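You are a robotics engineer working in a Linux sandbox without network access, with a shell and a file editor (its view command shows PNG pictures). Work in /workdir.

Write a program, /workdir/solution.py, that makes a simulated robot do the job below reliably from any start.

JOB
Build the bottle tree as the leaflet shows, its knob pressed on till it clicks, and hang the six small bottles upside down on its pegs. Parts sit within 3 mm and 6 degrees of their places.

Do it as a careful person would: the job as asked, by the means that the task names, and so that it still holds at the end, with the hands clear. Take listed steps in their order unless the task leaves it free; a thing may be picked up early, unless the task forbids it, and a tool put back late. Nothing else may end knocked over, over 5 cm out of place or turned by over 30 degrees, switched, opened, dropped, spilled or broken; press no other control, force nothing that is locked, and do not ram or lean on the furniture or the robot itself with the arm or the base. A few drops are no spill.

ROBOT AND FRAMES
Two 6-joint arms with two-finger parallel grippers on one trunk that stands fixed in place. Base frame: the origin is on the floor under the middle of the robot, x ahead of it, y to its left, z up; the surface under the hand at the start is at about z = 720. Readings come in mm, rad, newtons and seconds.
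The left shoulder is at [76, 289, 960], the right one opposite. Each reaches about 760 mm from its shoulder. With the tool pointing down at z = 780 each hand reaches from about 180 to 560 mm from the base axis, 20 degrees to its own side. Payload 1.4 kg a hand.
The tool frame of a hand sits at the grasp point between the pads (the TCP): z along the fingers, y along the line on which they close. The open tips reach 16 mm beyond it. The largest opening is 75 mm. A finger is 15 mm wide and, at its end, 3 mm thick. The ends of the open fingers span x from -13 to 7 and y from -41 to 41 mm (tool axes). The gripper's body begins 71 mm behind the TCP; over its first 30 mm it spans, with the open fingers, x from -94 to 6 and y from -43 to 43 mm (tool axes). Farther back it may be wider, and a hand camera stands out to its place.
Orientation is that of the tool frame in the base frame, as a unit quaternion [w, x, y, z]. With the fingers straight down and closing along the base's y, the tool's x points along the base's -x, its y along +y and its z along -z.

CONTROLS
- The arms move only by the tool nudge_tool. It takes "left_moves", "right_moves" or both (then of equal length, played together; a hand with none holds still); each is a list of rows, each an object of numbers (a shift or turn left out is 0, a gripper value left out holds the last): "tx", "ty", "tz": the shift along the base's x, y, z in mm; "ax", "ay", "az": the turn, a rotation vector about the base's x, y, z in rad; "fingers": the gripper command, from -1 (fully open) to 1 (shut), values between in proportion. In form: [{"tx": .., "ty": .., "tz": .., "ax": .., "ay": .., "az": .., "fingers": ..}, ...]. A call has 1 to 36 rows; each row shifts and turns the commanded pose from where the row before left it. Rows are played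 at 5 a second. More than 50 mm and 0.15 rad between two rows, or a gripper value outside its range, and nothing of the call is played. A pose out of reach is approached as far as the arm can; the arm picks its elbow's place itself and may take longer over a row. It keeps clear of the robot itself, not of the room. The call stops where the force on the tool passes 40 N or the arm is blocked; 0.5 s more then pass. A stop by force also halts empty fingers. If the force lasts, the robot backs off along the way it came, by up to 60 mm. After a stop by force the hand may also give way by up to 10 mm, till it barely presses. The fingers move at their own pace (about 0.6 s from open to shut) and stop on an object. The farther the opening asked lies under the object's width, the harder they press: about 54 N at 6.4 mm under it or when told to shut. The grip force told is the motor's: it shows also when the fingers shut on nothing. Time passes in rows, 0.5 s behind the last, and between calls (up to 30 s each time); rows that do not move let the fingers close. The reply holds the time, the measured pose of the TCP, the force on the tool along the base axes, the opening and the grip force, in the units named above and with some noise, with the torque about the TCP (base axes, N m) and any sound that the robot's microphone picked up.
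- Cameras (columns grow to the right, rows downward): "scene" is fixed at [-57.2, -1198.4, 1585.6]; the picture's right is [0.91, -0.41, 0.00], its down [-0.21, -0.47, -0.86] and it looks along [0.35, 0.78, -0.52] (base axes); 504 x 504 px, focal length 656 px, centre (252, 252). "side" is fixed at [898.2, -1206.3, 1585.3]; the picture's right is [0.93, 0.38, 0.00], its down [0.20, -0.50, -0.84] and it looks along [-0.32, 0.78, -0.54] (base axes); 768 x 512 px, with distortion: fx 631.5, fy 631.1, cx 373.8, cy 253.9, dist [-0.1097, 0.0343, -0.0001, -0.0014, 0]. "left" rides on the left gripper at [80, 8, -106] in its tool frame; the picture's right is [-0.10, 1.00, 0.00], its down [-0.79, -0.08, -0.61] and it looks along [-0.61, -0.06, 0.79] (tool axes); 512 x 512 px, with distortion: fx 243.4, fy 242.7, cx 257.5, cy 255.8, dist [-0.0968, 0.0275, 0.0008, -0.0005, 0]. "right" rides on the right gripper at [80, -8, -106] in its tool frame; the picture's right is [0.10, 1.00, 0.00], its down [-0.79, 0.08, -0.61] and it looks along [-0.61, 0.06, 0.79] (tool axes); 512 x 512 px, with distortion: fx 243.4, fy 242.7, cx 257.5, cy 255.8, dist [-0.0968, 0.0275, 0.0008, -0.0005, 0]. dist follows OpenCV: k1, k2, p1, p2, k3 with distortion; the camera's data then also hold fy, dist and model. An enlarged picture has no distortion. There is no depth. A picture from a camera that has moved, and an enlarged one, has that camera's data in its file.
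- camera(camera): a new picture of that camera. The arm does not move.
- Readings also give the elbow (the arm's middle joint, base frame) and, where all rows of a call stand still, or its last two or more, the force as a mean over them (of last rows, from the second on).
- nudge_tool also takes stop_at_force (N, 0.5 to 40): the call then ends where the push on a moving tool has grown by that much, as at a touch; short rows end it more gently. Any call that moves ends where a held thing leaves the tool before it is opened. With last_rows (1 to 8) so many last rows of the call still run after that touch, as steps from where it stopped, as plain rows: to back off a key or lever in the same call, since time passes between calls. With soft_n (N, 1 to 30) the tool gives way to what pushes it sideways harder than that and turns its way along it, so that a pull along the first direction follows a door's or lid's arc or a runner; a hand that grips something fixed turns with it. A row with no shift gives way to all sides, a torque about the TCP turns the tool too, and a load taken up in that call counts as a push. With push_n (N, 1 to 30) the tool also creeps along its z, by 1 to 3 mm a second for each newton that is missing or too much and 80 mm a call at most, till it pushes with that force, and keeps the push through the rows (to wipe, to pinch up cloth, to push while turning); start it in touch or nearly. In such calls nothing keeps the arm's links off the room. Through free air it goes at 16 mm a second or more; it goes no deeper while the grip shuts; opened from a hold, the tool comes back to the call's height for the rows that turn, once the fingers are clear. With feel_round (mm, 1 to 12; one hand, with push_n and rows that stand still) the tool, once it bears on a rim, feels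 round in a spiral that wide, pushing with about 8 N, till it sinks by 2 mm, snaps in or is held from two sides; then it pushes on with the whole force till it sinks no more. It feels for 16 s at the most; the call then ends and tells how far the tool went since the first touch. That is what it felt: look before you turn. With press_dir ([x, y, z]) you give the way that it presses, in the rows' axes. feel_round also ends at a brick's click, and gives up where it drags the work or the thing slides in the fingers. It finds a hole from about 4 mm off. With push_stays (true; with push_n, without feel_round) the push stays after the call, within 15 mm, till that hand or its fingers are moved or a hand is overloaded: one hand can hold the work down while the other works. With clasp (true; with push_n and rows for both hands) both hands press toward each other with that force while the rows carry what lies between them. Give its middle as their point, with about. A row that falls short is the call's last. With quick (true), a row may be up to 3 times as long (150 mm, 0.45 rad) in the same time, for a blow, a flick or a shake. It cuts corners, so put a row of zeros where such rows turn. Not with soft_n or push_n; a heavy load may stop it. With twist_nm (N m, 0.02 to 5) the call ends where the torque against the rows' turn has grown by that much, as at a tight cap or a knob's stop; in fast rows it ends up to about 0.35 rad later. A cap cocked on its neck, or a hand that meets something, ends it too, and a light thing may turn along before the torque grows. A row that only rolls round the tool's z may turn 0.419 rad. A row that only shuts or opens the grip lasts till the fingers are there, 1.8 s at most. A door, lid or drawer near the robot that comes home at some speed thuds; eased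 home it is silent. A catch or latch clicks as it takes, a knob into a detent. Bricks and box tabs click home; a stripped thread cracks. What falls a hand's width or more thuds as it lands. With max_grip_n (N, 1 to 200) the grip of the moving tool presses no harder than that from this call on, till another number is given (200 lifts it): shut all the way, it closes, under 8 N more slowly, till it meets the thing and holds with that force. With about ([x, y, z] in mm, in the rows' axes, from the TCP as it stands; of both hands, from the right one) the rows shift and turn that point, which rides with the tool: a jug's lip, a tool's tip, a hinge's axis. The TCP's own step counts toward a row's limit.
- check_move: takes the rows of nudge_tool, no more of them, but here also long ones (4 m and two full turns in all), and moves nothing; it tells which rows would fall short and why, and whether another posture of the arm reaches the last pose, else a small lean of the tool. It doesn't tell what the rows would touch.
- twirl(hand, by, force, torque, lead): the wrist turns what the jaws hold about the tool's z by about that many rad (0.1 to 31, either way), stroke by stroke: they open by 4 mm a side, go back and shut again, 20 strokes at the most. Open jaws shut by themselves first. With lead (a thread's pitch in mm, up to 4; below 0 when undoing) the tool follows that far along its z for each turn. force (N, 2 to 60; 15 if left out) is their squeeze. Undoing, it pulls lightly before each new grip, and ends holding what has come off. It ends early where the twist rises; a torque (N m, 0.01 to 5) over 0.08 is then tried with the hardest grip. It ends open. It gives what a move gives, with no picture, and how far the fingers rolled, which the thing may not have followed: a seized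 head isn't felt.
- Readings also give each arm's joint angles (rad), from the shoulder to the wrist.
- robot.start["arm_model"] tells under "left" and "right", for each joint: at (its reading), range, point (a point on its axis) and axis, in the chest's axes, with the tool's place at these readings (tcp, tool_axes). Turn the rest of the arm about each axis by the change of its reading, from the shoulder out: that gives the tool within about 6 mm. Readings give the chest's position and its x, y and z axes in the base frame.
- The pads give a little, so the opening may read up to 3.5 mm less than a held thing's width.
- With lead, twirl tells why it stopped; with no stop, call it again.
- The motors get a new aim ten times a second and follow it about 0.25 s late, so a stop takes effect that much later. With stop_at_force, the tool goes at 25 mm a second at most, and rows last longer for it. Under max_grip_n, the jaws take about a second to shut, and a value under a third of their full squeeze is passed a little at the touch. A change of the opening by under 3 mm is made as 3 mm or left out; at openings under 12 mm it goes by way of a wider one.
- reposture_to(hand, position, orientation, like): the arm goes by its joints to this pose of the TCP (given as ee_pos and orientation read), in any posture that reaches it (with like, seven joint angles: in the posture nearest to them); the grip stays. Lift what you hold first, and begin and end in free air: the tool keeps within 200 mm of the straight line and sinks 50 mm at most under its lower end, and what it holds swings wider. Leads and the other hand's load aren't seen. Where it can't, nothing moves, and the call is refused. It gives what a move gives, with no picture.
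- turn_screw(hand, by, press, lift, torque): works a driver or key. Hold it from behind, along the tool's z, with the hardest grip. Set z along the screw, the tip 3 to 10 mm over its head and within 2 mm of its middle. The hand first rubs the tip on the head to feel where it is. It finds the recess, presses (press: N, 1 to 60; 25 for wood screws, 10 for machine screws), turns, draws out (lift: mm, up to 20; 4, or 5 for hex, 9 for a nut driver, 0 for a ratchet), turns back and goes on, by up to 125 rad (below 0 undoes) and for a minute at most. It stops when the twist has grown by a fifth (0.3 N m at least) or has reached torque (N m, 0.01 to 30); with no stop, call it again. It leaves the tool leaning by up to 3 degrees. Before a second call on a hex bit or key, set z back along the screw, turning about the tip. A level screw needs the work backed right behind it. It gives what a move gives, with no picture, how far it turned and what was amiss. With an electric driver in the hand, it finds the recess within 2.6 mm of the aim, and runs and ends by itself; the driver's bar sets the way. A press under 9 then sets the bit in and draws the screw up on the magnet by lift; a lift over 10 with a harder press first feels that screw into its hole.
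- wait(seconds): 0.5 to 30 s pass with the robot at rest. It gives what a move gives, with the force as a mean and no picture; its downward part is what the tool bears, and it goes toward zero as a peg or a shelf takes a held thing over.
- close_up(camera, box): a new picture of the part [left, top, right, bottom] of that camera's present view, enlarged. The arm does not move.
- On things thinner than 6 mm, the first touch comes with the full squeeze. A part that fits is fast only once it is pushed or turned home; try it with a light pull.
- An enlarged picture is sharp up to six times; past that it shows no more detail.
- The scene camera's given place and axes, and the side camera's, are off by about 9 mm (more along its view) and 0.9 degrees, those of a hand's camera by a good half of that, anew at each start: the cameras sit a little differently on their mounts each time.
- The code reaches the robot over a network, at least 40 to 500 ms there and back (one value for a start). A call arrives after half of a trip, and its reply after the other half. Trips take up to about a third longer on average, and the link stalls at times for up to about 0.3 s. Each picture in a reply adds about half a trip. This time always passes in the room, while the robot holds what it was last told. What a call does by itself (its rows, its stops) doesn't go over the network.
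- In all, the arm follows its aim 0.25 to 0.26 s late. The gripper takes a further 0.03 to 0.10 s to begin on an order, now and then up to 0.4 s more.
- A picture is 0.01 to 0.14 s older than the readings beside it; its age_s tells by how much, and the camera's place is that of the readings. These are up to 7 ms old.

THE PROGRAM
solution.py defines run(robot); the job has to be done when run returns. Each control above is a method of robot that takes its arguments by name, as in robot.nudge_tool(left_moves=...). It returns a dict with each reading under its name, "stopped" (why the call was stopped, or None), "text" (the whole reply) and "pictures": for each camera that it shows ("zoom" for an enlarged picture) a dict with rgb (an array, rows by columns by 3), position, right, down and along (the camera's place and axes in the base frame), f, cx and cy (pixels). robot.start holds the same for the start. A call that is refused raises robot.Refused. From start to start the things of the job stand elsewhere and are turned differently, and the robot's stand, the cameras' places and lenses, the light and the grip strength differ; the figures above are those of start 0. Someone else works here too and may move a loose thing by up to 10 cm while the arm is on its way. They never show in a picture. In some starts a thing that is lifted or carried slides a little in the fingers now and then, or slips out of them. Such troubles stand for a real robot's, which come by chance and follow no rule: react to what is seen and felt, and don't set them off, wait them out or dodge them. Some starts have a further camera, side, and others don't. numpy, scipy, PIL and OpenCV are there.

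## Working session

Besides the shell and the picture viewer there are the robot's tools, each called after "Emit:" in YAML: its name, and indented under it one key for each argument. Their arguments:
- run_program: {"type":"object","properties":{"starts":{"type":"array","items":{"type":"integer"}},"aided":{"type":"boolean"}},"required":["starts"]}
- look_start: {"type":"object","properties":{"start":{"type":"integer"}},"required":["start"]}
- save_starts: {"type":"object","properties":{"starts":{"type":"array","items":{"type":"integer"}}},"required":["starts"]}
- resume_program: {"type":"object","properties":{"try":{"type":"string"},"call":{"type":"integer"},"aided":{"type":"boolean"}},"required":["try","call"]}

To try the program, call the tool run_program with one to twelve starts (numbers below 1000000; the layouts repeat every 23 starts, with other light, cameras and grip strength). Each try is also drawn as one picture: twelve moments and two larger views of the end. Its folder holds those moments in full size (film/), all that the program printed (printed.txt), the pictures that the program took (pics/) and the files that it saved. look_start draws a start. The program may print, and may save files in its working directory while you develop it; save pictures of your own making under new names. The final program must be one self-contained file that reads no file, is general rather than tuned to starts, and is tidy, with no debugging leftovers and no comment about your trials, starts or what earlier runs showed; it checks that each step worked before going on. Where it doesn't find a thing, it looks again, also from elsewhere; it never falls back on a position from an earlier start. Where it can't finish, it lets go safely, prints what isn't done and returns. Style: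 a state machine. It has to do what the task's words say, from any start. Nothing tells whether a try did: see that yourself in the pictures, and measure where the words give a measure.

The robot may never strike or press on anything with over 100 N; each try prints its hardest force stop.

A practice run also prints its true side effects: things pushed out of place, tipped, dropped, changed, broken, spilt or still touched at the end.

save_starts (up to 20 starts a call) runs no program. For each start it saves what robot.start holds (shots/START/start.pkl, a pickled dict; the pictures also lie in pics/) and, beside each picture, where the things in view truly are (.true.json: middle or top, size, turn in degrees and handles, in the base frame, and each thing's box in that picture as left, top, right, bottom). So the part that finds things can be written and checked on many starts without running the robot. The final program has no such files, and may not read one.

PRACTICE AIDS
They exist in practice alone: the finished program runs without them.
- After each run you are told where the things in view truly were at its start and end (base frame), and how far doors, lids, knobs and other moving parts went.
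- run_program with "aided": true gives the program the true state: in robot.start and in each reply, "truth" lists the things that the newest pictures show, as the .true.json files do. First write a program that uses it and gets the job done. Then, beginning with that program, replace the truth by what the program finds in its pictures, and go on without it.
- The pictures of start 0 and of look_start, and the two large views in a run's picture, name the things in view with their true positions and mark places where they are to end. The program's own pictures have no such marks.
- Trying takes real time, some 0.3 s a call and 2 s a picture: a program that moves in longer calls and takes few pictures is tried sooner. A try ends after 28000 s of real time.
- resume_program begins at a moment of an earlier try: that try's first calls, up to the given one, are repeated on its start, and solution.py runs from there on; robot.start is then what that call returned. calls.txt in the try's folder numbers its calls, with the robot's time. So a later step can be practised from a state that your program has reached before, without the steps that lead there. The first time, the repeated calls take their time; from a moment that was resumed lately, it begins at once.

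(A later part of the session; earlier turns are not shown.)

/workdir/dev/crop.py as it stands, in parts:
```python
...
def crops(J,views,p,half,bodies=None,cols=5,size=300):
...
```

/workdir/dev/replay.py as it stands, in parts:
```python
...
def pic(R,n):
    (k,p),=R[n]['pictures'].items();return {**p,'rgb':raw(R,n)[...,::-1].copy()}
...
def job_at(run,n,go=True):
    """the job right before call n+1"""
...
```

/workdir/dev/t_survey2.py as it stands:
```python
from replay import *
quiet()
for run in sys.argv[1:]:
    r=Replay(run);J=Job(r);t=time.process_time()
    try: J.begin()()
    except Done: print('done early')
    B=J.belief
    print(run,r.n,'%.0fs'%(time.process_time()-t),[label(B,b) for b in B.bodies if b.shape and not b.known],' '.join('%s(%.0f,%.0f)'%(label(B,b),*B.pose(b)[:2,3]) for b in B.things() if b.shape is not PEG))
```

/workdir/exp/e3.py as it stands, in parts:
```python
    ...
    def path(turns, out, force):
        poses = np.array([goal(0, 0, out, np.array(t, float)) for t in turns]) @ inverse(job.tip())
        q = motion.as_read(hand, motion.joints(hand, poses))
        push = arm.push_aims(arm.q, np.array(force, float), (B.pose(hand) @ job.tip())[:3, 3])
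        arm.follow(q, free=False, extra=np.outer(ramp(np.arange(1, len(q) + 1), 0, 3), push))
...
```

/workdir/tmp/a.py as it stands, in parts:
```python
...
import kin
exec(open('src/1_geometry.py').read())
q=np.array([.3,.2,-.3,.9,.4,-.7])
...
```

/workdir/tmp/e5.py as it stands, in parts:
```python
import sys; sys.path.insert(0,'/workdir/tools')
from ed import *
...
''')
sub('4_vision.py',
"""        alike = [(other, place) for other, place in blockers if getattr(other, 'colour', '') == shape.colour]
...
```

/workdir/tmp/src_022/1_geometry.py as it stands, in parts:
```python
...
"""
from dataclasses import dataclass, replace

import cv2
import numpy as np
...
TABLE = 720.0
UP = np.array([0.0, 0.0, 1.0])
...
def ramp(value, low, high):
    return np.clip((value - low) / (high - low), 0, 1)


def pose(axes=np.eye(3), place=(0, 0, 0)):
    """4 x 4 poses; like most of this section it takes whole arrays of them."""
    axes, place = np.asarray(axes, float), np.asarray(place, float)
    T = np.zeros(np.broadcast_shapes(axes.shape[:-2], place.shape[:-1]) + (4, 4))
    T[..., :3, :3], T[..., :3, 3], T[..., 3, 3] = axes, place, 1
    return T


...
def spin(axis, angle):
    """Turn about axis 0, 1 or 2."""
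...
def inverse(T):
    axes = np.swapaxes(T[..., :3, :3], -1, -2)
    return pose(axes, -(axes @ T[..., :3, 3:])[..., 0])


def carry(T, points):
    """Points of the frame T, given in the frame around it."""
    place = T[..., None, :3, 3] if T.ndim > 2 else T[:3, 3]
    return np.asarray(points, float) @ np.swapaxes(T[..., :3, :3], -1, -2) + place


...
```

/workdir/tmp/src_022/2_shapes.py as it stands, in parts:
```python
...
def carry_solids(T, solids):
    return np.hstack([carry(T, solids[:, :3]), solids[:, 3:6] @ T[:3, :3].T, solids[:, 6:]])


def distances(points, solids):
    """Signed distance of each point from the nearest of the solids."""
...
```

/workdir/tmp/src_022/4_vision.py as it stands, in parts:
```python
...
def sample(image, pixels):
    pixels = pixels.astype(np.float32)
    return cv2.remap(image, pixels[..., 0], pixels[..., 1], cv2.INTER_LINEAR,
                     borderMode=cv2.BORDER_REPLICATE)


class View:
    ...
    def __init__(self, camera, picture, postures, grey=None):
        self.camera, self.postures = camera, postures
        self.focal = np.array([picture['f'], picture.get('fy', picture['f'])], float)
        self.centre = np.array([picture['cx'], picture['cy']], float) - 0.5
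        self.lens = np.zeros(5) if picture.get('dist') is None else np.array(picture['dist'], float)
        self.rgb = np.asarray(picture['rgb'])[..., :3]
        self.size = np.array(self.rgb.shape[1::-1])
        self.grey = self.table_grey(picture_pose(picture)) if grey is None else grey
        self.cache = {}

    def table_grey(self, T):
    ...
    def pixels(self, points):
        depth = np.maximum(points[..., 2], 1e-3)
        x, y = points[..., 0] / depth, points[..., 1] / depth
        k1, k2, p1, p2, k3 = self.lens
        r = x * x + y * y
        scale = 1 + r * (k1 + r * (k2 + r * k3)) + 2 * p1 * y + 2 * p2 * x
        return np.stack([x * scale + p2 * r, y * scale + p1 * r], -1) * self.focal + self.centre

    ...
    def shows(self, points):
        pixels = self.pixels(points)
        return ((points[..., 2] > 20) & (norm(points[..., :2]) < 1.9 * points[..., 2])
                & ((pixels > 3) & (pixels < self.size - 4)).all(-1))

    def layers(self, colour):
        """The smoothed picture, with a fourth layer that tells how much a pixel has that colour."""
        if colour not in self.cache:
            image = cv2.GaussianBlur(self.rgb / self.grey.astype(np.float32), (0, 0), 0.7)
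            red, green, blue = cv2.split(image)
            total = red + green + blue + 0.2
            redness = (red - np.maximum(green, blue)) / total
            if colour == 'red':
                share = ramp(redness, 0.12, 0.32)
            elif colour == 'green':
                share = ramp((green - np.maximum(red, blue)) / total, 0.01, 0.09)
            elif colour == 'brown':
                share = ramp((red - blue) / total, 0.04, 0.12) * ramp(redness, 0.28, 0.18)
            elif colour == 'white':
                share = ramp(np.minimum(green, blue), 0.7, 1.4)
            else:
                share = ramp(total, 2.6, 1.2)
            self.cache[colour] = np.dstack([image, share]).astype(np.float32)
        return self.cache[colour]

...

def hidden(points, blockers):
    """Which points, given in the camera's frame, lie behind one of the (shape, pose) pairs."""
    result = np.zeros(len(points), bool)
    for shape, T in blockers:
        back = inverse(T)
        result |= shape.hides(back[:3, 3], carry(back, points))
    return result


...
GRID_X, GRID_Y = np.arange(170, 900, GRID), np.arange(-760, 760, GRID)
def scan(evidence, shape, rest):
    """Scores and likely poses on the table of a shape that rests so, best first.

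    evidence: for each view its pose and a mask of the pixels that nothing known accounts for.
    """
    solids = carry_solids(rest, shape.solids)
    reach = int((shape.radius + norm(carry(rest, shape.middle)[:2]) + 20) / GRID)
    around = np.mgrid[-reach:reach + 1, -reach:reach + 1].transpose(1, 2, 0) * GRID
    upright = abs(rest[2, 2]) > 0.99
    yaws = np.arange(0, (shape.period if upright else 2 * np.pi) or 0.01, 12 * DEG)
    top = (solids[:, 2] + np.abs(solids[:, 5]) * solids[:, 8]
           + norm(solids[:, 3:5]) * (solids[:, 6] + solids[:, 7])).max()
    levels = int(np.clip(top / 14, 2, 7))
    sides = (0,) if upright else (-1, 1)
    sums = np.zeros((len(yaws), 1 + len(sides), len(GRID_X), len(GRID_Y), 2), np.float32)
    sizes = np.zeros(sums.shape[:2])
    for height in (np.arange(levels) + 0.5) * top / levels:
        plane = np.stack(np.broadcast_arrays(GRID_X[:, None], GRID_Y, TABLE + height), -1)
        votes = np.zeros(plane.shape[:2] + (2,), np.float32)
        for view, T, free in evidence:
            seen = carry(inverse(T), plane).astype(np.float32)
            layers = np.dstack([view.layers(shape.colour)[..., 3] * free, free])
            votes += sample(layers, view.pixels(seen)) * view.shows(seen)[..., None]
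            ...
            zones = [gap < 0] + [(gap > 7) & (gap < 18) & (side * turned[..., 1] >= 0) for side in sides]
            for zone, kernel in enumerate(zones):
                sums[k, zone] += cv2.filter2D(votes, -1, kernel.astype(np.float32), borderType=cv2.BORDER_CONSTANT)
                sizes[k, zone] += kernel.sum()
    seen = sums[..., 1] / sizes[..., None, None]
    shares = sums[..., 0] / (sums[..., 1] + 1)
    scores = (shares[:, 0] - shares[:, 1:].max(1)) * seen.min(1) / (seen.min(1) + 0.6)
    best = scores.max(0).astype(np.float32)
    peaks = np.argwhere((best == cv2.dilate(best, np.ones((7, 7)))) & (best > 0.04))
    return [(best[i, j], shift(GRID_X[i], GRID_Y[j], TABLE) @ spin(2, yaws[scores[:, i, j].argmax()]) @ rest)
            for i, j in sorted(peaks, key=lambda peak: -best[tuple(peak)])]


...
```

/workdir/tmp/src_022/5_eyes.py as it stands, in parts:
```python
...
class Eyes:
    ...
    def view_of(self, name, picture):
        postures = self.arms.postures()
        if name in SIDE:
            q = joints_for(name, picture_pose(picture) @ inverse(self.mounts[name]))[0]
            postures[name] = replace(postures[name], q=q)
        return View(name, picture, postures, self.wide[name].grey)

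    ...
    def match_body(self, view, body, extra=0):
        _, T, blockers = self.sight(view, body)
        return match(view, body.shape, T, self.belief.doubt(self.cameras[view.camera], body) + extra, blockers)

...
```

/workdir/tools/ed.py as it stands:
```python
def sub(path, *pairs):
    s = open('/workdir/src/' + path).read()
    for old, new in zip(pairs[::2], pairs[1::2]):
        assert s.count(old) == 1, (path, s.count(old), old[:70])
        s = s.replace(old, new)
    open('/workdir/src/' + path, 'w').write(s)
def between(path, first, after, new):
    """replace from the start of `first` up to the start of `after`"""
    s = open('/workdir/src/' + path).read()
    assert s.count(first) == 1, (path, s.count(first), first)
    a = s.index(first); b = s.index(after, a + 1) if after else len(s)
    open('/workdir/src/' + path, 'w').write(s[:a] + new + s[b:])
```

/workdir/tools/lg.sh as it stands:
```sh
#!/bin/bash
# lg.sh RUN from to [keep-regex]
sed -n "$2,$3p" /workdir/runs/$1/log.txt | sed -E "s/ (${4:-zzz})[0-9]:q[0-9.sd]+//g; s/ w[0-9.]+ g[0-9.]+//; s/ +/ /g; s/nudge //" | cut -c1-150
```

```bash
cd /workdir; for s in 153 154 155 157 158 159 160 164 174; do echo $s $(ls runs/022_start$s | tr '\n' ' ') $(stat -c %y runs/022_start$s/log.txt | cut -c12-19) $(stat -c %y runs/022_start$s/snap/000.pkl | cut -c12-19); tail -1 runs/022_start$s/log.txt | cut -c1-120; cat runs/022_start$s/printed.txt 2>/dev/null | tail -2; done; for s in 022_start156 022_start162 022_start170 021_start138 021_start142 021_start143 021_start145 021_start146 021_start148 021_start150 021_start152; do echo $s $(stat -c %y runs/$s/snap/000.pkl runs/$s/log.txt| cut -c12-19); done; dmesg 2>/dev/null | tail -5
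```

```text
153 log.txt ov pics printed.txt snap solution.py 02:14:33 01:40:24
  #18 look left f243 hold0:q0.95s9 tier0:q0.94s9 knob0:q0.47 peg4:q0.77 peg5:q0.89
154 log.txt ov pics printed.txt snap solution.py 02:14:37 01:39:54
== enter @30 t48 cpu201 
155 log.txt ov pics printed.txt snap solution.py 01:41:58 01:39:58
  #26 t48 nudge l7 p[384.3 -38.  944.1] F[ 0.3 -1.9  1.8] w47.3 g50.5
157 log.txt pics printed.txt snap solution.py 02:14:48 01:41:04
== choose @14 t13 cpu220 
158 log.txt pics printed.txt snap solution.py 02:14:53 01:41:04
== choose @14 t17 cpu234 
159 log.txt pics printed.txt snap solution.py 02:14:47 01:40:58
== choose @14 t15 cpu207 
160 log.txt pics printed.txt snap solution.py 02:14:51 01:41:03
== choose @14 t14 cpu240 
164 log.txt ov pics printed.txt snap solution.py 02:14:36 01:39:59
  confirm hold0 True
174 log.txt ov pics printed.txt snap solution.py 02:14:34 01:39:58
  #27 look right f243 foot0:q0.79 bott0:q0.73d2 bott1:q0.91 bott3:q0.84 bott5:q0.94d2
022_start156 01:40:29 03:20:50
022_start162 01:40:30 02:36:47
022_start170 01:40:28 03:09:33
021_start138 23:59:23 01:06:32
021_start142 23:59:26 00:51:39
021_start143 23:59:26 00:56:55
021_start145 23:59:25 00:54:51
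021_start146 23:59:48 00:54:39
021_start148 23:59:57 00:22:51
021_start150 23:59:59 01:08:45
021_start152 23:59:50 00:30:22
```

```bash
cd /workdir; python - <<'EOF'
import sys; sys.path.insert(0,'/workdir/tools')
from ed import *
sub('1_geometry.py',"from dataclasses import dataclass, replace\n","from dataclasses import dataclass, replace\nfrom functools import lru_cache\n")
sub('4_vision.py',"        self.cache = {}\n","")
between('4_vision.py','    def layers(self, colour):','def hidden(','''    @lru_cache(8)
    def layers(self, colour):
        """The smoothed picture, with a fourth layer that tells how much a pixel has that colour."""
        image = cv2.GaussianBlur(self.rgb / self.grey.astype(np.float32), (0, 0), 0.7)
        red, green, blue = cv2.split(image)
        total = red + green + blue + 0.2
        redness = (red - np.maximum(green, blue)) / total
        if colour == 'red':
            share = ramp(redness, 0.12, 0.32)
        elif colour == 'green':
            share = ramp((green - np.maximum(red, blue)) / total, 0.01, 0.09)
        elif colour == 'brown':
            share = ramp((red - blue) / total, 0.04, 0.12) * ramp(redness, 0.28, 0.18)
        elif colour == 'white':
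            share = ramp(np.minimum(green, blue), 0.7, 1.4)
        else:
            share = ramp(total, 2.6, 1.2)
        return np.dstack([image, share]).astype(np.float32)

    @lru_cache(8)
    def directions(self, colour, blur):
        """At a coarse scale: the way edges run, and the way the colour grows."""
        image = cv2.GaussianBlur(self.layers(colour), (0, 0), blur)
        dx, dy = [cv2.Sobel(image, cv2.CV_32F, *order, scale=blur / 8) for order in ((1, 0), (0, 1))]
        xx, yy, xy = [np.einsum('ijk,ijk->ij', a[..., :3], b[..., :3]) for a, b in ((dx, dx), (dy, dy), (dx, dy))]
        weight = 1 / (xx + yy + 0.03 ** 2)
        return np.dstack([(xx - yy) * weight, 2 * xy * weight, 2.5 * dx[..., 3], 2.5 * dy[..., 3]])


''')
between('4_vision.py','    sums = np.zeros((len(yaws)','    peaks = np.argwhere','''    cuts = []
    for height in (np.arange(levels) + 0.5) * top / levels:
        plane = np.stack(np.broadcast_arrays(GRID_X[:, None], GRID_Y, TABLE + height), -1)
        votes = np.zeros(plane.shape[:2] + (2,), np.float32)
        for view, T, layers in coloured_views:
            seen = carry(inverse(T), plane).astype(np.float32)
            votes += sample(layers, view.pixels(seen)) * view.shows(seen)[..., None]
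        cuts.append((np.dstack([around, np.full(around.shape[:2], height)]), votes))
    scores = np.zeros((len(yaws), len(GRID_X), len(GRID_Y)), np.float32)
    for k, yaw in enumerate(yaws):
        sums = sizes = 0
        for cut, votes in cuts:
            turned = carry(spin(2, -yaw), cut)
            gap = distances(turned, solids)
            zones = np.float32([gap < 0] + [(gap > 7) & (gap < 18) & (side * turned[..., 1] >= 0) for side in sides])
            sums += np.array([cv2.filter2D(votes, -1, zone, borderType=cv2.BORDER_CONSTANT) for zone in zones])
            sizes += zones.sum((1, 2), keepdims=True)
        seen, shares = (sums[..., 1] / sizes).min(0), sums[..., 0] / (sums[..., 1] + 1)
        scores[k] = (shares[0] - shares[1:].max(0)) * seen / (seen + 0.6)
    best = scores.max(0)
''')
sub('4_vision.py','''    solids = carry_solids(rest, shape.solids)
    reach''','''    coloured_views = [(view, T, np.dstack([view.layers(shape.colour)[..., 3] * free, free])) for view, T, free in evidence]
    solids = carry_solids(rest, shape.solids)
    reach''')
EOF
sed -i "s/^View.__getstate__.*//" src/debug.py
cd dev; export OMP_NUM_THREADS=1 OPENBLAS_NUM_THREADS=1; python t_mem.py; python t_survey2.py 021_start142;  grep -nE "^==|!!|\*\*|find" ../runs/022_start162/log.txt | sed -n 12,70p | cut -c1-190
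```

```text
import 90/90
job 100/100
survey 253/257 {'search_widely': (49, 76), 'match': (49, 76), 'unexplained': (18, 77), 'scan': (57, 39)}
plan 271/271 {'search_widely': (49, 76), 'match': (49, 76), 'unexplained': (18, 77), 'scan': (57, 39), 'pick': (1, 82), 'fitting': (4, 81), 'way': (38, 84), 'free_spot': (5, 81), 'turning': (4, 81), 'meeting': (27, 81)}
tumble 308/317 {'search_widely': (49, 76), 'match': (49, 76), 'unexplained': (18, 97), 'scan': (57, 39), 'pick': (1, 82), 'fitting': (4, 81), 'way': (38, 84), 'free_spot': (5, 81), 'turning': (4, 81), 'meeting': (27, 81), 'tumble': (38, 99)}
021_start142 14 11s [] foot0(451,-11) hold0(322,216) tier0(486,280) bott0(767,-333) bott1(740,-211) bott2(587,-206) bott3(466,-330) bott4(487,-468) bott5(382,-414) knob0(526,385)
18:  find knob0 True [658.8 317.  720. ] yaw 0 up 1.00
19:== choose @14 t16 cpu12 
21:== fetch @15 t16 cpu15 left tier0
31:== choose @23 t105 cpu197 
32:== approach @23 t105 cpu197 left tier0
35:  ** DROPPED tier0 5 13
36:  !! SETBACK the left arm stopped: drop
37:== recover @25 t108 cpu197 
40:== choose @26 t110 cpu197 
42:== survey @27 t110 cpu197 
50:  find tier0 True [687.8 236.6 743.1] yaw 54 up 0.20
58:== choose @36 t110 cpu219 
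60:== fetch @37 t110 cpu220 left tier0
71:== choose @46 t152 cpu220 
72:== hand_over @46 t152 cpu220 
74:  !! SETBACK the left arm stopped: stopped in row 7 (left hand): the held thing left the tool; the commanded pose is now the measured one
75:== recover @47 t155 cpu220 
77:== choose @48 t156 cpu220 
79:== survey @49 t156 cpu220 
87:  find tier0 True [532.1 281.9 743.8] yaw 74 up 0.20
95:== choose @58 t156 cpu243 
97:== fetch @59 t156 cpu244 left tier0
107:== choose @67 t198 cpu245 
108:== hand_over @67 t198 cpu245 
111:  !! SETBACK the right arm did not get where it was sent
112:== recover @69 t208 cpu245 
114:== choose @70 t209 cpu245 
115:== hand_over @70 t209 cpu245 
127:== choose @80 t233 cpu246 
128:== approach @80 t233 cpu246 right tier0
138:== enter @88 t246 cpu247 
149:== feed @94 t254 cpu247 
150:== press @94 t254 cpu247 
163:== release @100 t266 cpu248 
167:== check @103 t272 cpu248 
172:== choose @106 t272 cpu248 
174:== fetch @107 t272 cpu248 left knob0
179:  !! SETBACK the knob is not where it was
180:== recover @114 t281 cpu249 
181:== choose @114 t281 cpu249 
183:== survey @115 t281 cpu249 
187:  find knob0 False [662.7 315.8 719.9] yaw 0 up 1.00
191:== choose @150 t318 cpu266 
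193:== fetch @151 t318 cpu266 left knob0
198:  !! SETBACK the knob is not where it was
199:== recover @158 t327 cpu267 
200:== choose @158 t327 cpu267 
202:== survey @159 t327 cpu267 
206:  find knob0 False [662.7 315.8 719.9] yaw 0 up 1.00
210:== choose @194 t363 cpu283 
212:== fetch @195 t363 cpu283 left knob0
217:  !! SETBACK the knob is not where it was
218:== recover @202 t371 cpu284 
219:== choose @202 t371 cpu284 
221:== survey @203 t371 cpu284 
225:  find knob0 False [662.7 315.9 719.9] yaw 0 up 1.00
229:== choose @237 t406 cpu299 
231:== fetch @238 t406 cpu299 left knob0
236:  !! SETBACK the knob is not where it was
```

```bash
cd /workdir; tools/lg.sh 022_start162 172 200 'peg|bott'; grep -o "look [a-z]* f[0-9]* .*knob0:[a-z0-9.]*" runs/022_start162/log.txt | sed -E 's/ (foot|hold|tier|bott)[0-9]:[a-z0-9.]*//g; s/look //; s/knob0://' | head -24 | paste -s; cd dev; export OMP_NUM_THREADS=1 OPENBLAS_NUM_THREADS=1; cat > t1.py <<'EOF'
from crop import *
J,r=job_at('022_start162',114,False);R=r.R
V=[J.eyes.view_of(R[n]['call'][1]['camera'],pic(R,n)) for n in (111,112,113,114)]
for v in V:
    f=J.eyes.match_body(v,J.knob);print(v.camera,v.grey,f and (round(f.quality,2),round(f.colour,2),round(f.weight),round(f.surprise)))
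p=carry(J.belief.pose(J.knob),18*UP)
crops(J,V,p,50,None,4,360);os.rename('../tmp/m.jpg','../tmp/a.jpg');crops(J,V,p,50,[J.knob],4,360)
cv2.imwrite('../tmp/m.jpg',np.vstack([cv2.imread('../tmp/a.jpg'),cv2.imread('../tmp/m.jpg')]))
EOF
python t1.py
```

```text
== choose @106 t272 cpu248 
 #107 look scene f459 foot0:q0.89 hold0:q0.90 tier0:q0.80 knob0:q0.89
== fetch @107 t272 cpu248 left knob0
 #108 t278 r12 p[ 307.3 -332.9 1023. ] F[4. 0.5 2. ]
 #109 t281 l13 p[615.8 325.2 796.7] F[-7.1 -0.6 2.6]
 #110 look left f243 foot0:q0.64 hold0:q1.00 knob0:q0.60
 confirm knob0 False
 !! SETBACK the knob is not where it was
== recover @114 t281 cpu249 
== choose @114 t281 cpu249 
 #115 look scene f459 foot0:q0.90 hold0:q1.00 tier0:q0.83
== survey @115 t281 cpu249 
 confirm knob0 False
 #120 look left f243 foot0:q0.69 hold0:q1.00
 #121 look right f243 foot0:q0.85 hold0:q0.99 tier0:q0.89
 find knob0 False [662.7 315.8 719.9] yaw 0 up 1.00
 #145 t316 l13 p[ 443. 190.9 1099. ] F[ 0.3 1.4 -2.6]
 #146 t318 r8 p[ 437.8 -199.3 1092.2] F[-4.6 -2.8 -5. ]
 confirm knob0 True
== choose @150 t318 cpu266 
 #151 look scene f459 foot0:q0.92 hold0:q0.96 knob0:q0.89
== fetch @151 t318 cpu266 left knob0
 #152 t323 r8 p[ 310.1 -333.2 1022.1] F[ 3.7 -0.4 2.4]
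 #153 t327 l13 p[617.3 326.2 797.7] F[ 0.8 -1.2 2.7]
 #154 look left f243 foot0:q0.73 hold0:q1.00 knob0:q0.67
 confirm knob0 False
 !! SETBACK the knob is not where it was
== recover @158 t327 cpu267 
== choose @158 t327 cpu267 
scene f459 q0.88	left f243 q0.95d2	scene f459 q0.90	right f243 q0.69	scene f459 q0.89	left f243 q0.79	scene f459 q0.90	left f243 q1.00	right f243 q0.45	scene f459 q0.90	left f243 q0.49	right f243 q0.80	right f243 q0.77	scene f459 q0.89	left f243 q0.60	scene f459 q0.89	left f243 q0.67	scene f459 q0.89	left f243 q0.65	scene f459 q0.90	left f243 q0.66	scene f459 q0.89	left f243 q0.63	scene f459 q0.89
scene [119. 118. 117.] None
right [132. 125. 120.] (np.float64(0.55), np.float64(0.38), 28, 1)
left [129. 120. 114.] (np.float64(0.67), np.float64(0.23), 98, 0)
side [139. 132. 126.] (np.float64(0.49), np.float64(0.18), 51, 0)
```

View /workdir/tmp/m.jpg

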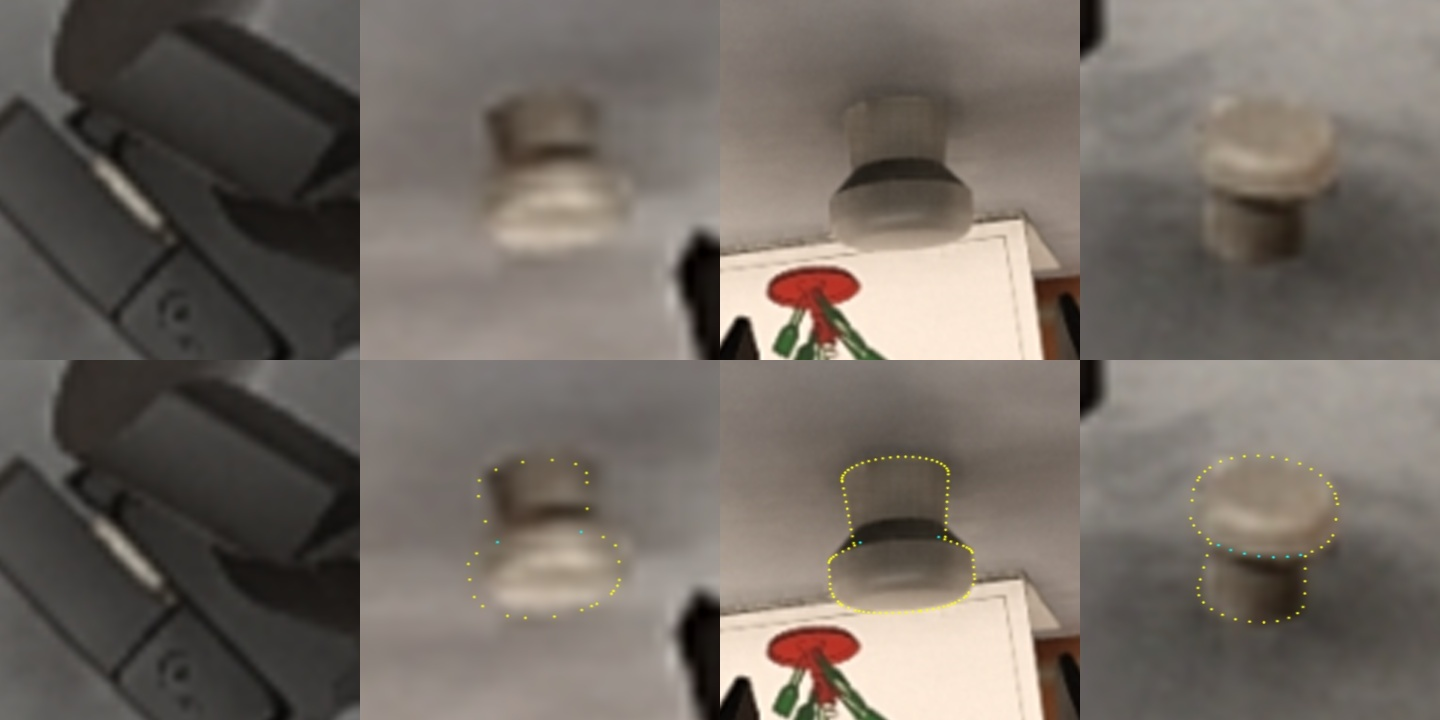

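```bash
cd /workdir && wc -l src/*.py && cat src/5_eyes.py
```

```text
   176 src/1_geometry.py
   264 src/2_shapes.py
   158 src/3_belief.py
   295 src/4_vision.py
   317 src/5_eyes.py
   238 src/6_arms.py
   533 src/7_planner.py
   580 src/8_job.py
   219 src/debug.py
  2780 total
HAND_CAMERA_DOUBT = spread(2.5, 2.5, 6.5, 0.007, 0.007, 0.005)
FIXED_CAMERA_DOUBT = spread(5, 5, 12, 0.012, 0.012, 0.01)
NEST_DOUBT = spread(0.3, 0.3, 0.3, 0.005, 0.005, 0.001)
GOOD_FIT, FAIR_FIT, POOR_FIT, NO_FIT = 0.7, 0.55, 0.45, 0.3
NO_TRIAL = (0, None, [])
LOW, WORK_MIDDLE, WORK_HALF = 45.0, (490, 0, TABLE), (190, 520, 1)
HIDEOUTS = {(TIER, FOOT): [*(spin(2, np.arange(7) * 52 * DEG)[:, :3, 0] * 80 + TRAY_FLOOR * UP), COLUMN_TOP * UP],
            (KNOB, TIER): [TIER_TOP * UP], (KNOB, HOLDER): [(-33, 0, 38), (33, 0, 38)],
            (PEG, HOLDER): [(-33, 0, 38), (33, 0, 38)]}


def table_doubt(shape, T, across, yaw):
    """Doubt about a thing that rests on the table at T, in its own frame."""
    upright = T[2, 2] > 0.99
    give = (0.2, 0.001) if upright else (2.0, 0.06)
    to_body = adjoint(pose(T[:3, :3].T, shape.middle * (0, 0, 1)))
    turn = yaw if shape.period or not upright else 0.001
    return to_body @ spread(across, across, give[0], give[1], give[1], turn) @ to_body.T


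def grip_doubt(part, slide, turn):
    """Doubt about a part between the pads, in its own frame: it can slide and turn in their plane."""
    to_part = adjoint(inverse(part.local))
    return to_part @ spread(slide, slide / 12, slide, turn / 12, turn, turn / 12) @ to_part.T


def is_hung(body):
    """Hung bottles show through one another, so they make poor landmarks."""
    return body.shape is BOTTLE and isinstance(body.parent, Body)


class Eyes:
    """Takes pictures and keeps the belief in line with them."""

    def __init__(self, robot, arms):
        self.robot, self.arms, self.belief = robot, arms, arms.belief
        self.cameras, self.mounts, self.wide = {}, {}, {}
        for name, picture in robot.start['pictures'].items():
            if name in SIDE:
                self.mounts[name] = inverse(read_pose(name, robot.start)) @ picture_pose(picture)
                self.cameras[name] = self.belief.add(None, self.mounts[name], HAND_CAMERA_DOUBT, name)
            else:
                self.cameras[name] = self.belief.add(None, picture_pose(picture), FIXED_CAMERA_DOUBT)
            self.wide[name] = View(name, picture, arms.postures())
        self.fixed = [name for name in self.cameras if name not in SIDE]

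    def view_of(self, name, picture):
        postures = self.arms.postures()
        if name in SIDE:
            q = joints_for(name, picture_pose(picture) @ inverse(self.mounts[name]))[0]
            postures[name] = replace(postures[name], q=q)
        return View(name, picture, postures, self.wide[name].grey)

    def picture(self, name):
        return self.view_of(name, self.robot.camera(camera=name)['pictures'][name])

    def close_up(self, name, points, margin):
        """An enlarged picture of the points and so many mm around them; None if they are not in view."""
        wide = self.wide[name]
        seen = carry(inverse(self.belief.pose(self.cameras[name])), np.atleast_2d(points))
        seen = seen[wide.shows(seen)]
        if not len(seen):
            return None
        pixels = wide.pixels(seen)
        half = np.ptp(pixels, axis=0).max() / 2 + margin * wide.focal[0] / norm(seen).min()
        half = np.clip(half, wide.size[1] / 12, wide.size[1] / 2 - 2)
        middle = np.clip((pixels.min(0) + pixels.max(0)) / 2, half + 1, wide.size - half - 1)
        box = [int(edge) for edge in np.r_[middle - half, middle + half]]
        return self.view_of(name, self.robot.close_up(camera=name, box=box)['pictures']['zoom'])

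    def blockers(self, view, without=None):
        belief = self.belief
        found = [(body.shape, belief.pose(body)) for body in belief.things() if body is not without]
        for hand, tool in belief.tools.items():
            half = view.postures[hand].opening / 2
            found += [(FINGERS[side], tool @ shift(y=side * half)) for side in (-1, 1)] + [(PALM, tool)]
            camera = PALM_BALLS[PALM_BALLS[:, 0] > (200 if hand == view.camera else 0)]
            found.append((Balls(arm_balls(hand, belief.joints[hand], camera)), HERE))
        back = inverse(belief.pose(self.cameras[view.camera]))
        return [(shape, back @ T) for shape, T in found]

    def sight(self, view, body):
        """The view, where it should show a thing, and what may hide that."""
        self.belief.visit(view.postures)
        return view, self.belief.relation(self.cameras[view.camera], body)[0], self.blockers(view, body)

    def match_body(self, view, body, extra=0):
        _, T, blockers = self.sight(view, body)
        return match(view, body.shape, T, self.belief.doubt(self.cameras[view.camera], body) + extra, blockers)

    def take_in(self, view, body, fit):
        self.belief.fuse(self.cameras[view.camera], body, fit.T, fit.information, fit.pull)

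    def match_fingers(self, view):
        """The open fingers in a hand's own picture tell how its camera sits."""
        camera = self.cameras[view.camera]
        fit = match(view, OPEN_FINGERS, inverse(camera.local), self.belief.doubt(camera, view.camera), [])
        if fit and fit.quality > GOOD_FIT:
            self.belief.fuse(camera, view.camera, fit.T, fit.information, fit.pull)

    def wander(self, body):
        """How a thing may have moved a little without the robot's knowing."""
        if body.parent is None:
            return table_doubt(body.shape, body.local, 9, 0.08)
        return grip_doubt(body, 6, 0.1) if body.parent in SIDE else spread(0.5, 0.5, 8, 0.015, 0.015, 0.015)

    def observe(self, view, bodies, restless=()):
        """Corrects the belief by a picture; tells for each body that is in view whether it was there.

        A restless body that does not fit where it is believed to be is sought around that place.
        """
        result = {}
        for body in bodies if view else ():
            fit = self.match_body(view, body)
            if fit is None:
                continue
            if body in restless and (fit.quality < 0.85 or fit.surprise > 16):
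                moved = self.match_body(view, body, self.wander(body))
                if moved and moved.quality > POOR_FIT + 0.15 and (
                        moved.quality - fit.quality + 0.006 * (fit.surprise - moved.surprise) > 0.12):
                    self.belief.loosen(body, self.wander(body))
                    fit = moved
            if fit.quality > POOR_FIT and fit.surprise < 45:
                self.take_in(view, body, fit)
                body.misses = 0
            elif fit.weight > 25 and (fit.quality < NO_FIT or body.shape is not PEG):
                body.misses += 1
            result[body] = fit
        self.arms.report()
        return result

    def look(self, camera, *bodies):
        """A whole picture, in which the loose things and these may have moved."""
        things = [body for body in self.belief.things() if body in bodies or not is_hung(body)]
        restless = [body for body in things if body.parent is None or (body in bodies and body.parent not in SIDE)]
        return self.observe(self.picture(camera), things, restless)

    def look_closely(self, camera, body, margin, bodies):
        ends = carry(self.belief.pose(body), [(0, 0, 0), 2 * body.shape.middle * UP])
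        return self.observe(self.close_up(camera, ends, margin), bodies)

    def all_round(self):
        return [self.picture(camera) for camera in self.cameras]

    def unexplained(self, view, colour):
        """The view's pose, and a mask of its pixels that show neither the robot nor a known thing.

        What is low and of another colour does not count, since a part can lie on it.
        """
        self.belief.visit(view.postures)
        T, blockers = self.belief.pose(self.cameras[view.camera]), self.blockers(view)
        columns, rows = view.size // 4
        rays = view.rays((np.mgrid[:rows, :columns].reshape(2, -1).T[:, ::-1] + 0.5) * view.size / (columns, rows) - 0.5)
        low = rays * (TABLE + LOW - T[2, 3]) / np.minimum(rays @ T[2, :3], -0.01)[:, None]
        free = ~(hidden(low, blockers) | hidden(5000 * rays, coloured(blockers, colour))).reshape(rows, columns)
        free = cv2.resize(free.astype(np.float32), tuple(int(side) for side in view.size))
        return view, T, cv2.erode(free, np.ones((3, 3)))

    def is_free(self, shape, T, but, share):
        """Whether the known things leave room there for that share of the shape's thickness."""
        others = [carry_solids(self.belief.pose(body), body.shape.solids)
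                  for body in self.belief.things() if body is not but]
        middles, halves = shape.solids[:, :3], shape.solids[:, 3:6] * shape.solids[:, 8:]
        core = carry(T, np.vstack([middles - 0.7 * halves, middles, middles + 0.7 * halves]))
        return not others or distances(core, np.vstack(others)).min() > share * shape.solids[:, 6].min()

    def best_yaw(self, shape, fits):
        """The turn about z that explains the fitted views best."""
        yaws = np.arange(-shape.period / 2, shape.period / 2, 5 * DEG)
        scores = np.zeros(len(yaws))
        for view, fit, blockers in fits:
            outlines = [Outline(view, shape, fit.T @ spin(2, yaw), blockers) for yaw in yaws]
            scores += [line.count and line.scores(np.zeros((1, 6)), 1)[0] * fit.weight for line in outlines]
        return yaws[scores.argmax()]

    def fits(self, body, views):
        return [(view, fit, self.blockers(view, body)) for view in views if (fit := self.match_body(view, body))]

    @staticmethod
    def agreement(fits):
        """Quality and colour of the fits in several views, taken together."""
        weights = np.array([min(fit.weight, 60) for _, fit, _ in fits] + [8])
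        return weights @ ([(fit.quality, fit.colour) for _, fit, _ in fits] + [(0, 0)]) / weights.sum()

    def settle(self, body, views, boldness=1):
        """If two or more views agree that a thing is a little way off, believes it to be there."""
        before, doubt = body.local, self.wander(body)
        quality = self.agreement(fits := self.fits(body, views))[0]
        if len(fits) > 1 and min(fit.quality - fit.surprise / 200 for _, fit, _ in fits) < 0.8:
            self.shuffle(body, views, doubt * boldness ** 2)
            fits = self.fits(body, views)
            if self.agreement(fits)[0] > quality + 0.05 and sum(fit.quality > FAIR_FIT for _, fit, _ in fits) > 1:
                self.belief.loosen(body, doubt / 16)
            else:
                body.local = before
        self.arms.report()

    def shuffle(self, body, views, doubt):
        """Moves a thing, within the doubt, to where it fits all the views best."""
        sights = [self.sight(view, body) for view in views]
        body.local = body.local @ pose_of_step(search_widely(body.shape, doubt, sights))

    def confirm(self, body, views):
        """Whether the views show a thing about where it is believed to be; None if they cannot see there."""
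        for boldness in (1, 3) if body.parent in SIDE else (1,):
            self.settle(body, views, boldness)
        quality, colour = self.agreement(fits := self.fits(body, views))
        if body.shape is BOTTLE and body.parent:
            seen = any(fit.quality > GOOD_FIT and fit.colour > 0.2 for _, fit, _ in fits)
        else:
            seen = quality > NO_FIT if body.shape is PEG and body.parent else quality > POOR_FIT and colour > 0.3
        for view in views if seen and not is_hung(body) else ():
            self.observe(view, [body])
        self.arms.report()
        return seen if fits else None

    def find(self, body, views, nests, may_lie):
        """Seeks a thing in what the views show besides the known things.

        nests: places for it in other things; may_lie: whether it can have fallen.
        """
        belief = self.belief
        riders = [rider for rider in belief.riders(body) if rider is not body]
        before = body.parent, body.local, body.known
        for absent in (body, *riders):
            absent.known = False
        best = NO_TRIAL
        for trial in self.trials(body, views, nests, may_lie):
            best = max(best, trial, key=lambda option: option[0])
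            if best[0] > GOOD_FIT - 0.05:
                break
        found = best[0] > FAIR_FIT
        if found:
            belief.put(body, *best[1])
            for view in best[2]:
                self.observe(view, [body])
        else:
            belief.put(body, *before[:2], NEST_DOUBT)
            body.known = before[2]
        for rider in riders:
            rider.known = True
        if riders and found:
            self.settle_turn(body, riders, views)
        self.arms.report()
        return found

    def trials(self, body, views, nests, may_lie):
        """Tries the nests, then where the thing may stand, then in close-ups where it may lie."""
        shape = body.shape
        evidence = [self.unexplained(view, shape.colour) for view in views]
        for parent, local in nests:
            yield self.try_place(body, parent, local, NEST_DOUBT, views)
        for _, T in scan(evidence, shape, HERE)[:8]:
            T = shift(z=self.floor_at(T[:3, 3])) @ T
            yield self.try_place(body, None, T, table_doubt(shape, T, 12 if shape is FOOT else 5, 0.1), views)
        if may_lie:
            for hand in SIDE:
                self.look(hand)
            for spot in self.spots(shape, evidence):
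                yield self.try_spot(body, spot)

    def floor_at(self, point):
        return TRAY_FLOOR * any(norm((foot.local[:3, 3] - point)[:2]) < TRAY for foot in self.belief.things(FOOT))

    def spots(self, shape, evidence):
        """Where a fallen part may be: where its colour shows, where it would not show, or on top of things."""
        peaks = [(score, np.r_[carry(T, shape.middle * UP)[:2], TABLE])
                 for rest in shape.falls for score, T in scan(evidence, shape, rest)]
        spots = []
        for _, spot in sorted(peaks, key=lambda peak: -peak[0] * (1 + (np.abs(peak[1] - WORK_MIDDLE) < WORK_HALF).all())):
            if len(spots) < 5 and all(norm(spot - other) > TUMBLE_REACH for other in spots):
                spots.append(spot)
        for thing in self.belief.things():
            spots += [carry(self.belief.pose(thing), place) for place in HIDEOUTS.get((shape, thing.shape), ())]
        return spots

    def try_spot(self, body, spot):
        shape, belief = body.shape, self.belief
        self.arms.report()
        views = [view for camera in self.cameras if (view := self.close_up(camera, spot + 20 * UP, shape.radius + 50))]
        poses = tumble(shape, spot, [(view, belief.pose(self.cameras[view.camera])) for view in views])
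        to_middle = adjoint(shift(z=shape.middle[2]))
        doubt = to_middle @ spread(4, 4, 4, 0.16, 0.16, 0.16 if shape.period else 0.001) @ to_middle.T
        trials = [NO_TRIAL]
        for T in [T for T in poses[:80] if self.is_free(shape, T, None, 0)][:8]:
            belief.put(body, None, T, doubt)
            self.shuffle(body, views, doubt)
            trials.append(self.try_place(body, None, body.local, doubt / 6, views))
        return max(trials, key=lambda trial: trial[0])

    def try_place(self, body, parent, local, doubt, views):
        """How well a thing fits about there, the place at which it does, and the views, best first."""
        shape, upright = body.shape, local[2, 2] > 0.99
        body.known = False
        if not self.is_free(shape, self.belief.pose(parent) @ local, parent, 0.7 if upright else 0.3):
            return NO_TRIAL
        self.belief.put(body, parent, local, doubt)
        fits = sorted(self.fits(body, views), key=lambda entry: -entry[1].quality * min(entry[1].weight, 60))
        quality, colour = self.agreement(fits)
        body.known = False
        if quality > FAIR_FIT and shape in (FOOT, TIER) and upright:
            local = local @ spin(2, self.best_yaw(shape, fits))
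        if not upright:
            witnesses = sum(fit.quality > FAIR_FIT and fit.weight > 25 for _, fit, _ in fits)
            quality = quality * (witnesses > 1) - 0.1 * (shape is PEG) - sum(fit.surprise for _, fit, _ in fits) / 2000
        return quality * (colour > 0.4 or shape is PEG), (parent, local, doubt), [view for view, _, _ in fits]

    def settle_turn(self, body, riders, views):
        """Of the turns in which a thing looks the same, takes the one that fits what it carries."""
        start, scores = body.local, {}
        for turn in np.arange(0, 2 * np.pi - 0.01, body.shape.period):
            body.local = start @ spin(2, turn)
            scores[turn] = sum(self.agreement(self.fits(rider, views))[0] for rider in riders)
        T = start @ spin(2, max(scores, key=scores.get))
        self.belief.put(body, None, T, table_doubt(body.shape, T, 3, 0.03))
        for view in views:
            self.observe(view, [body])
```

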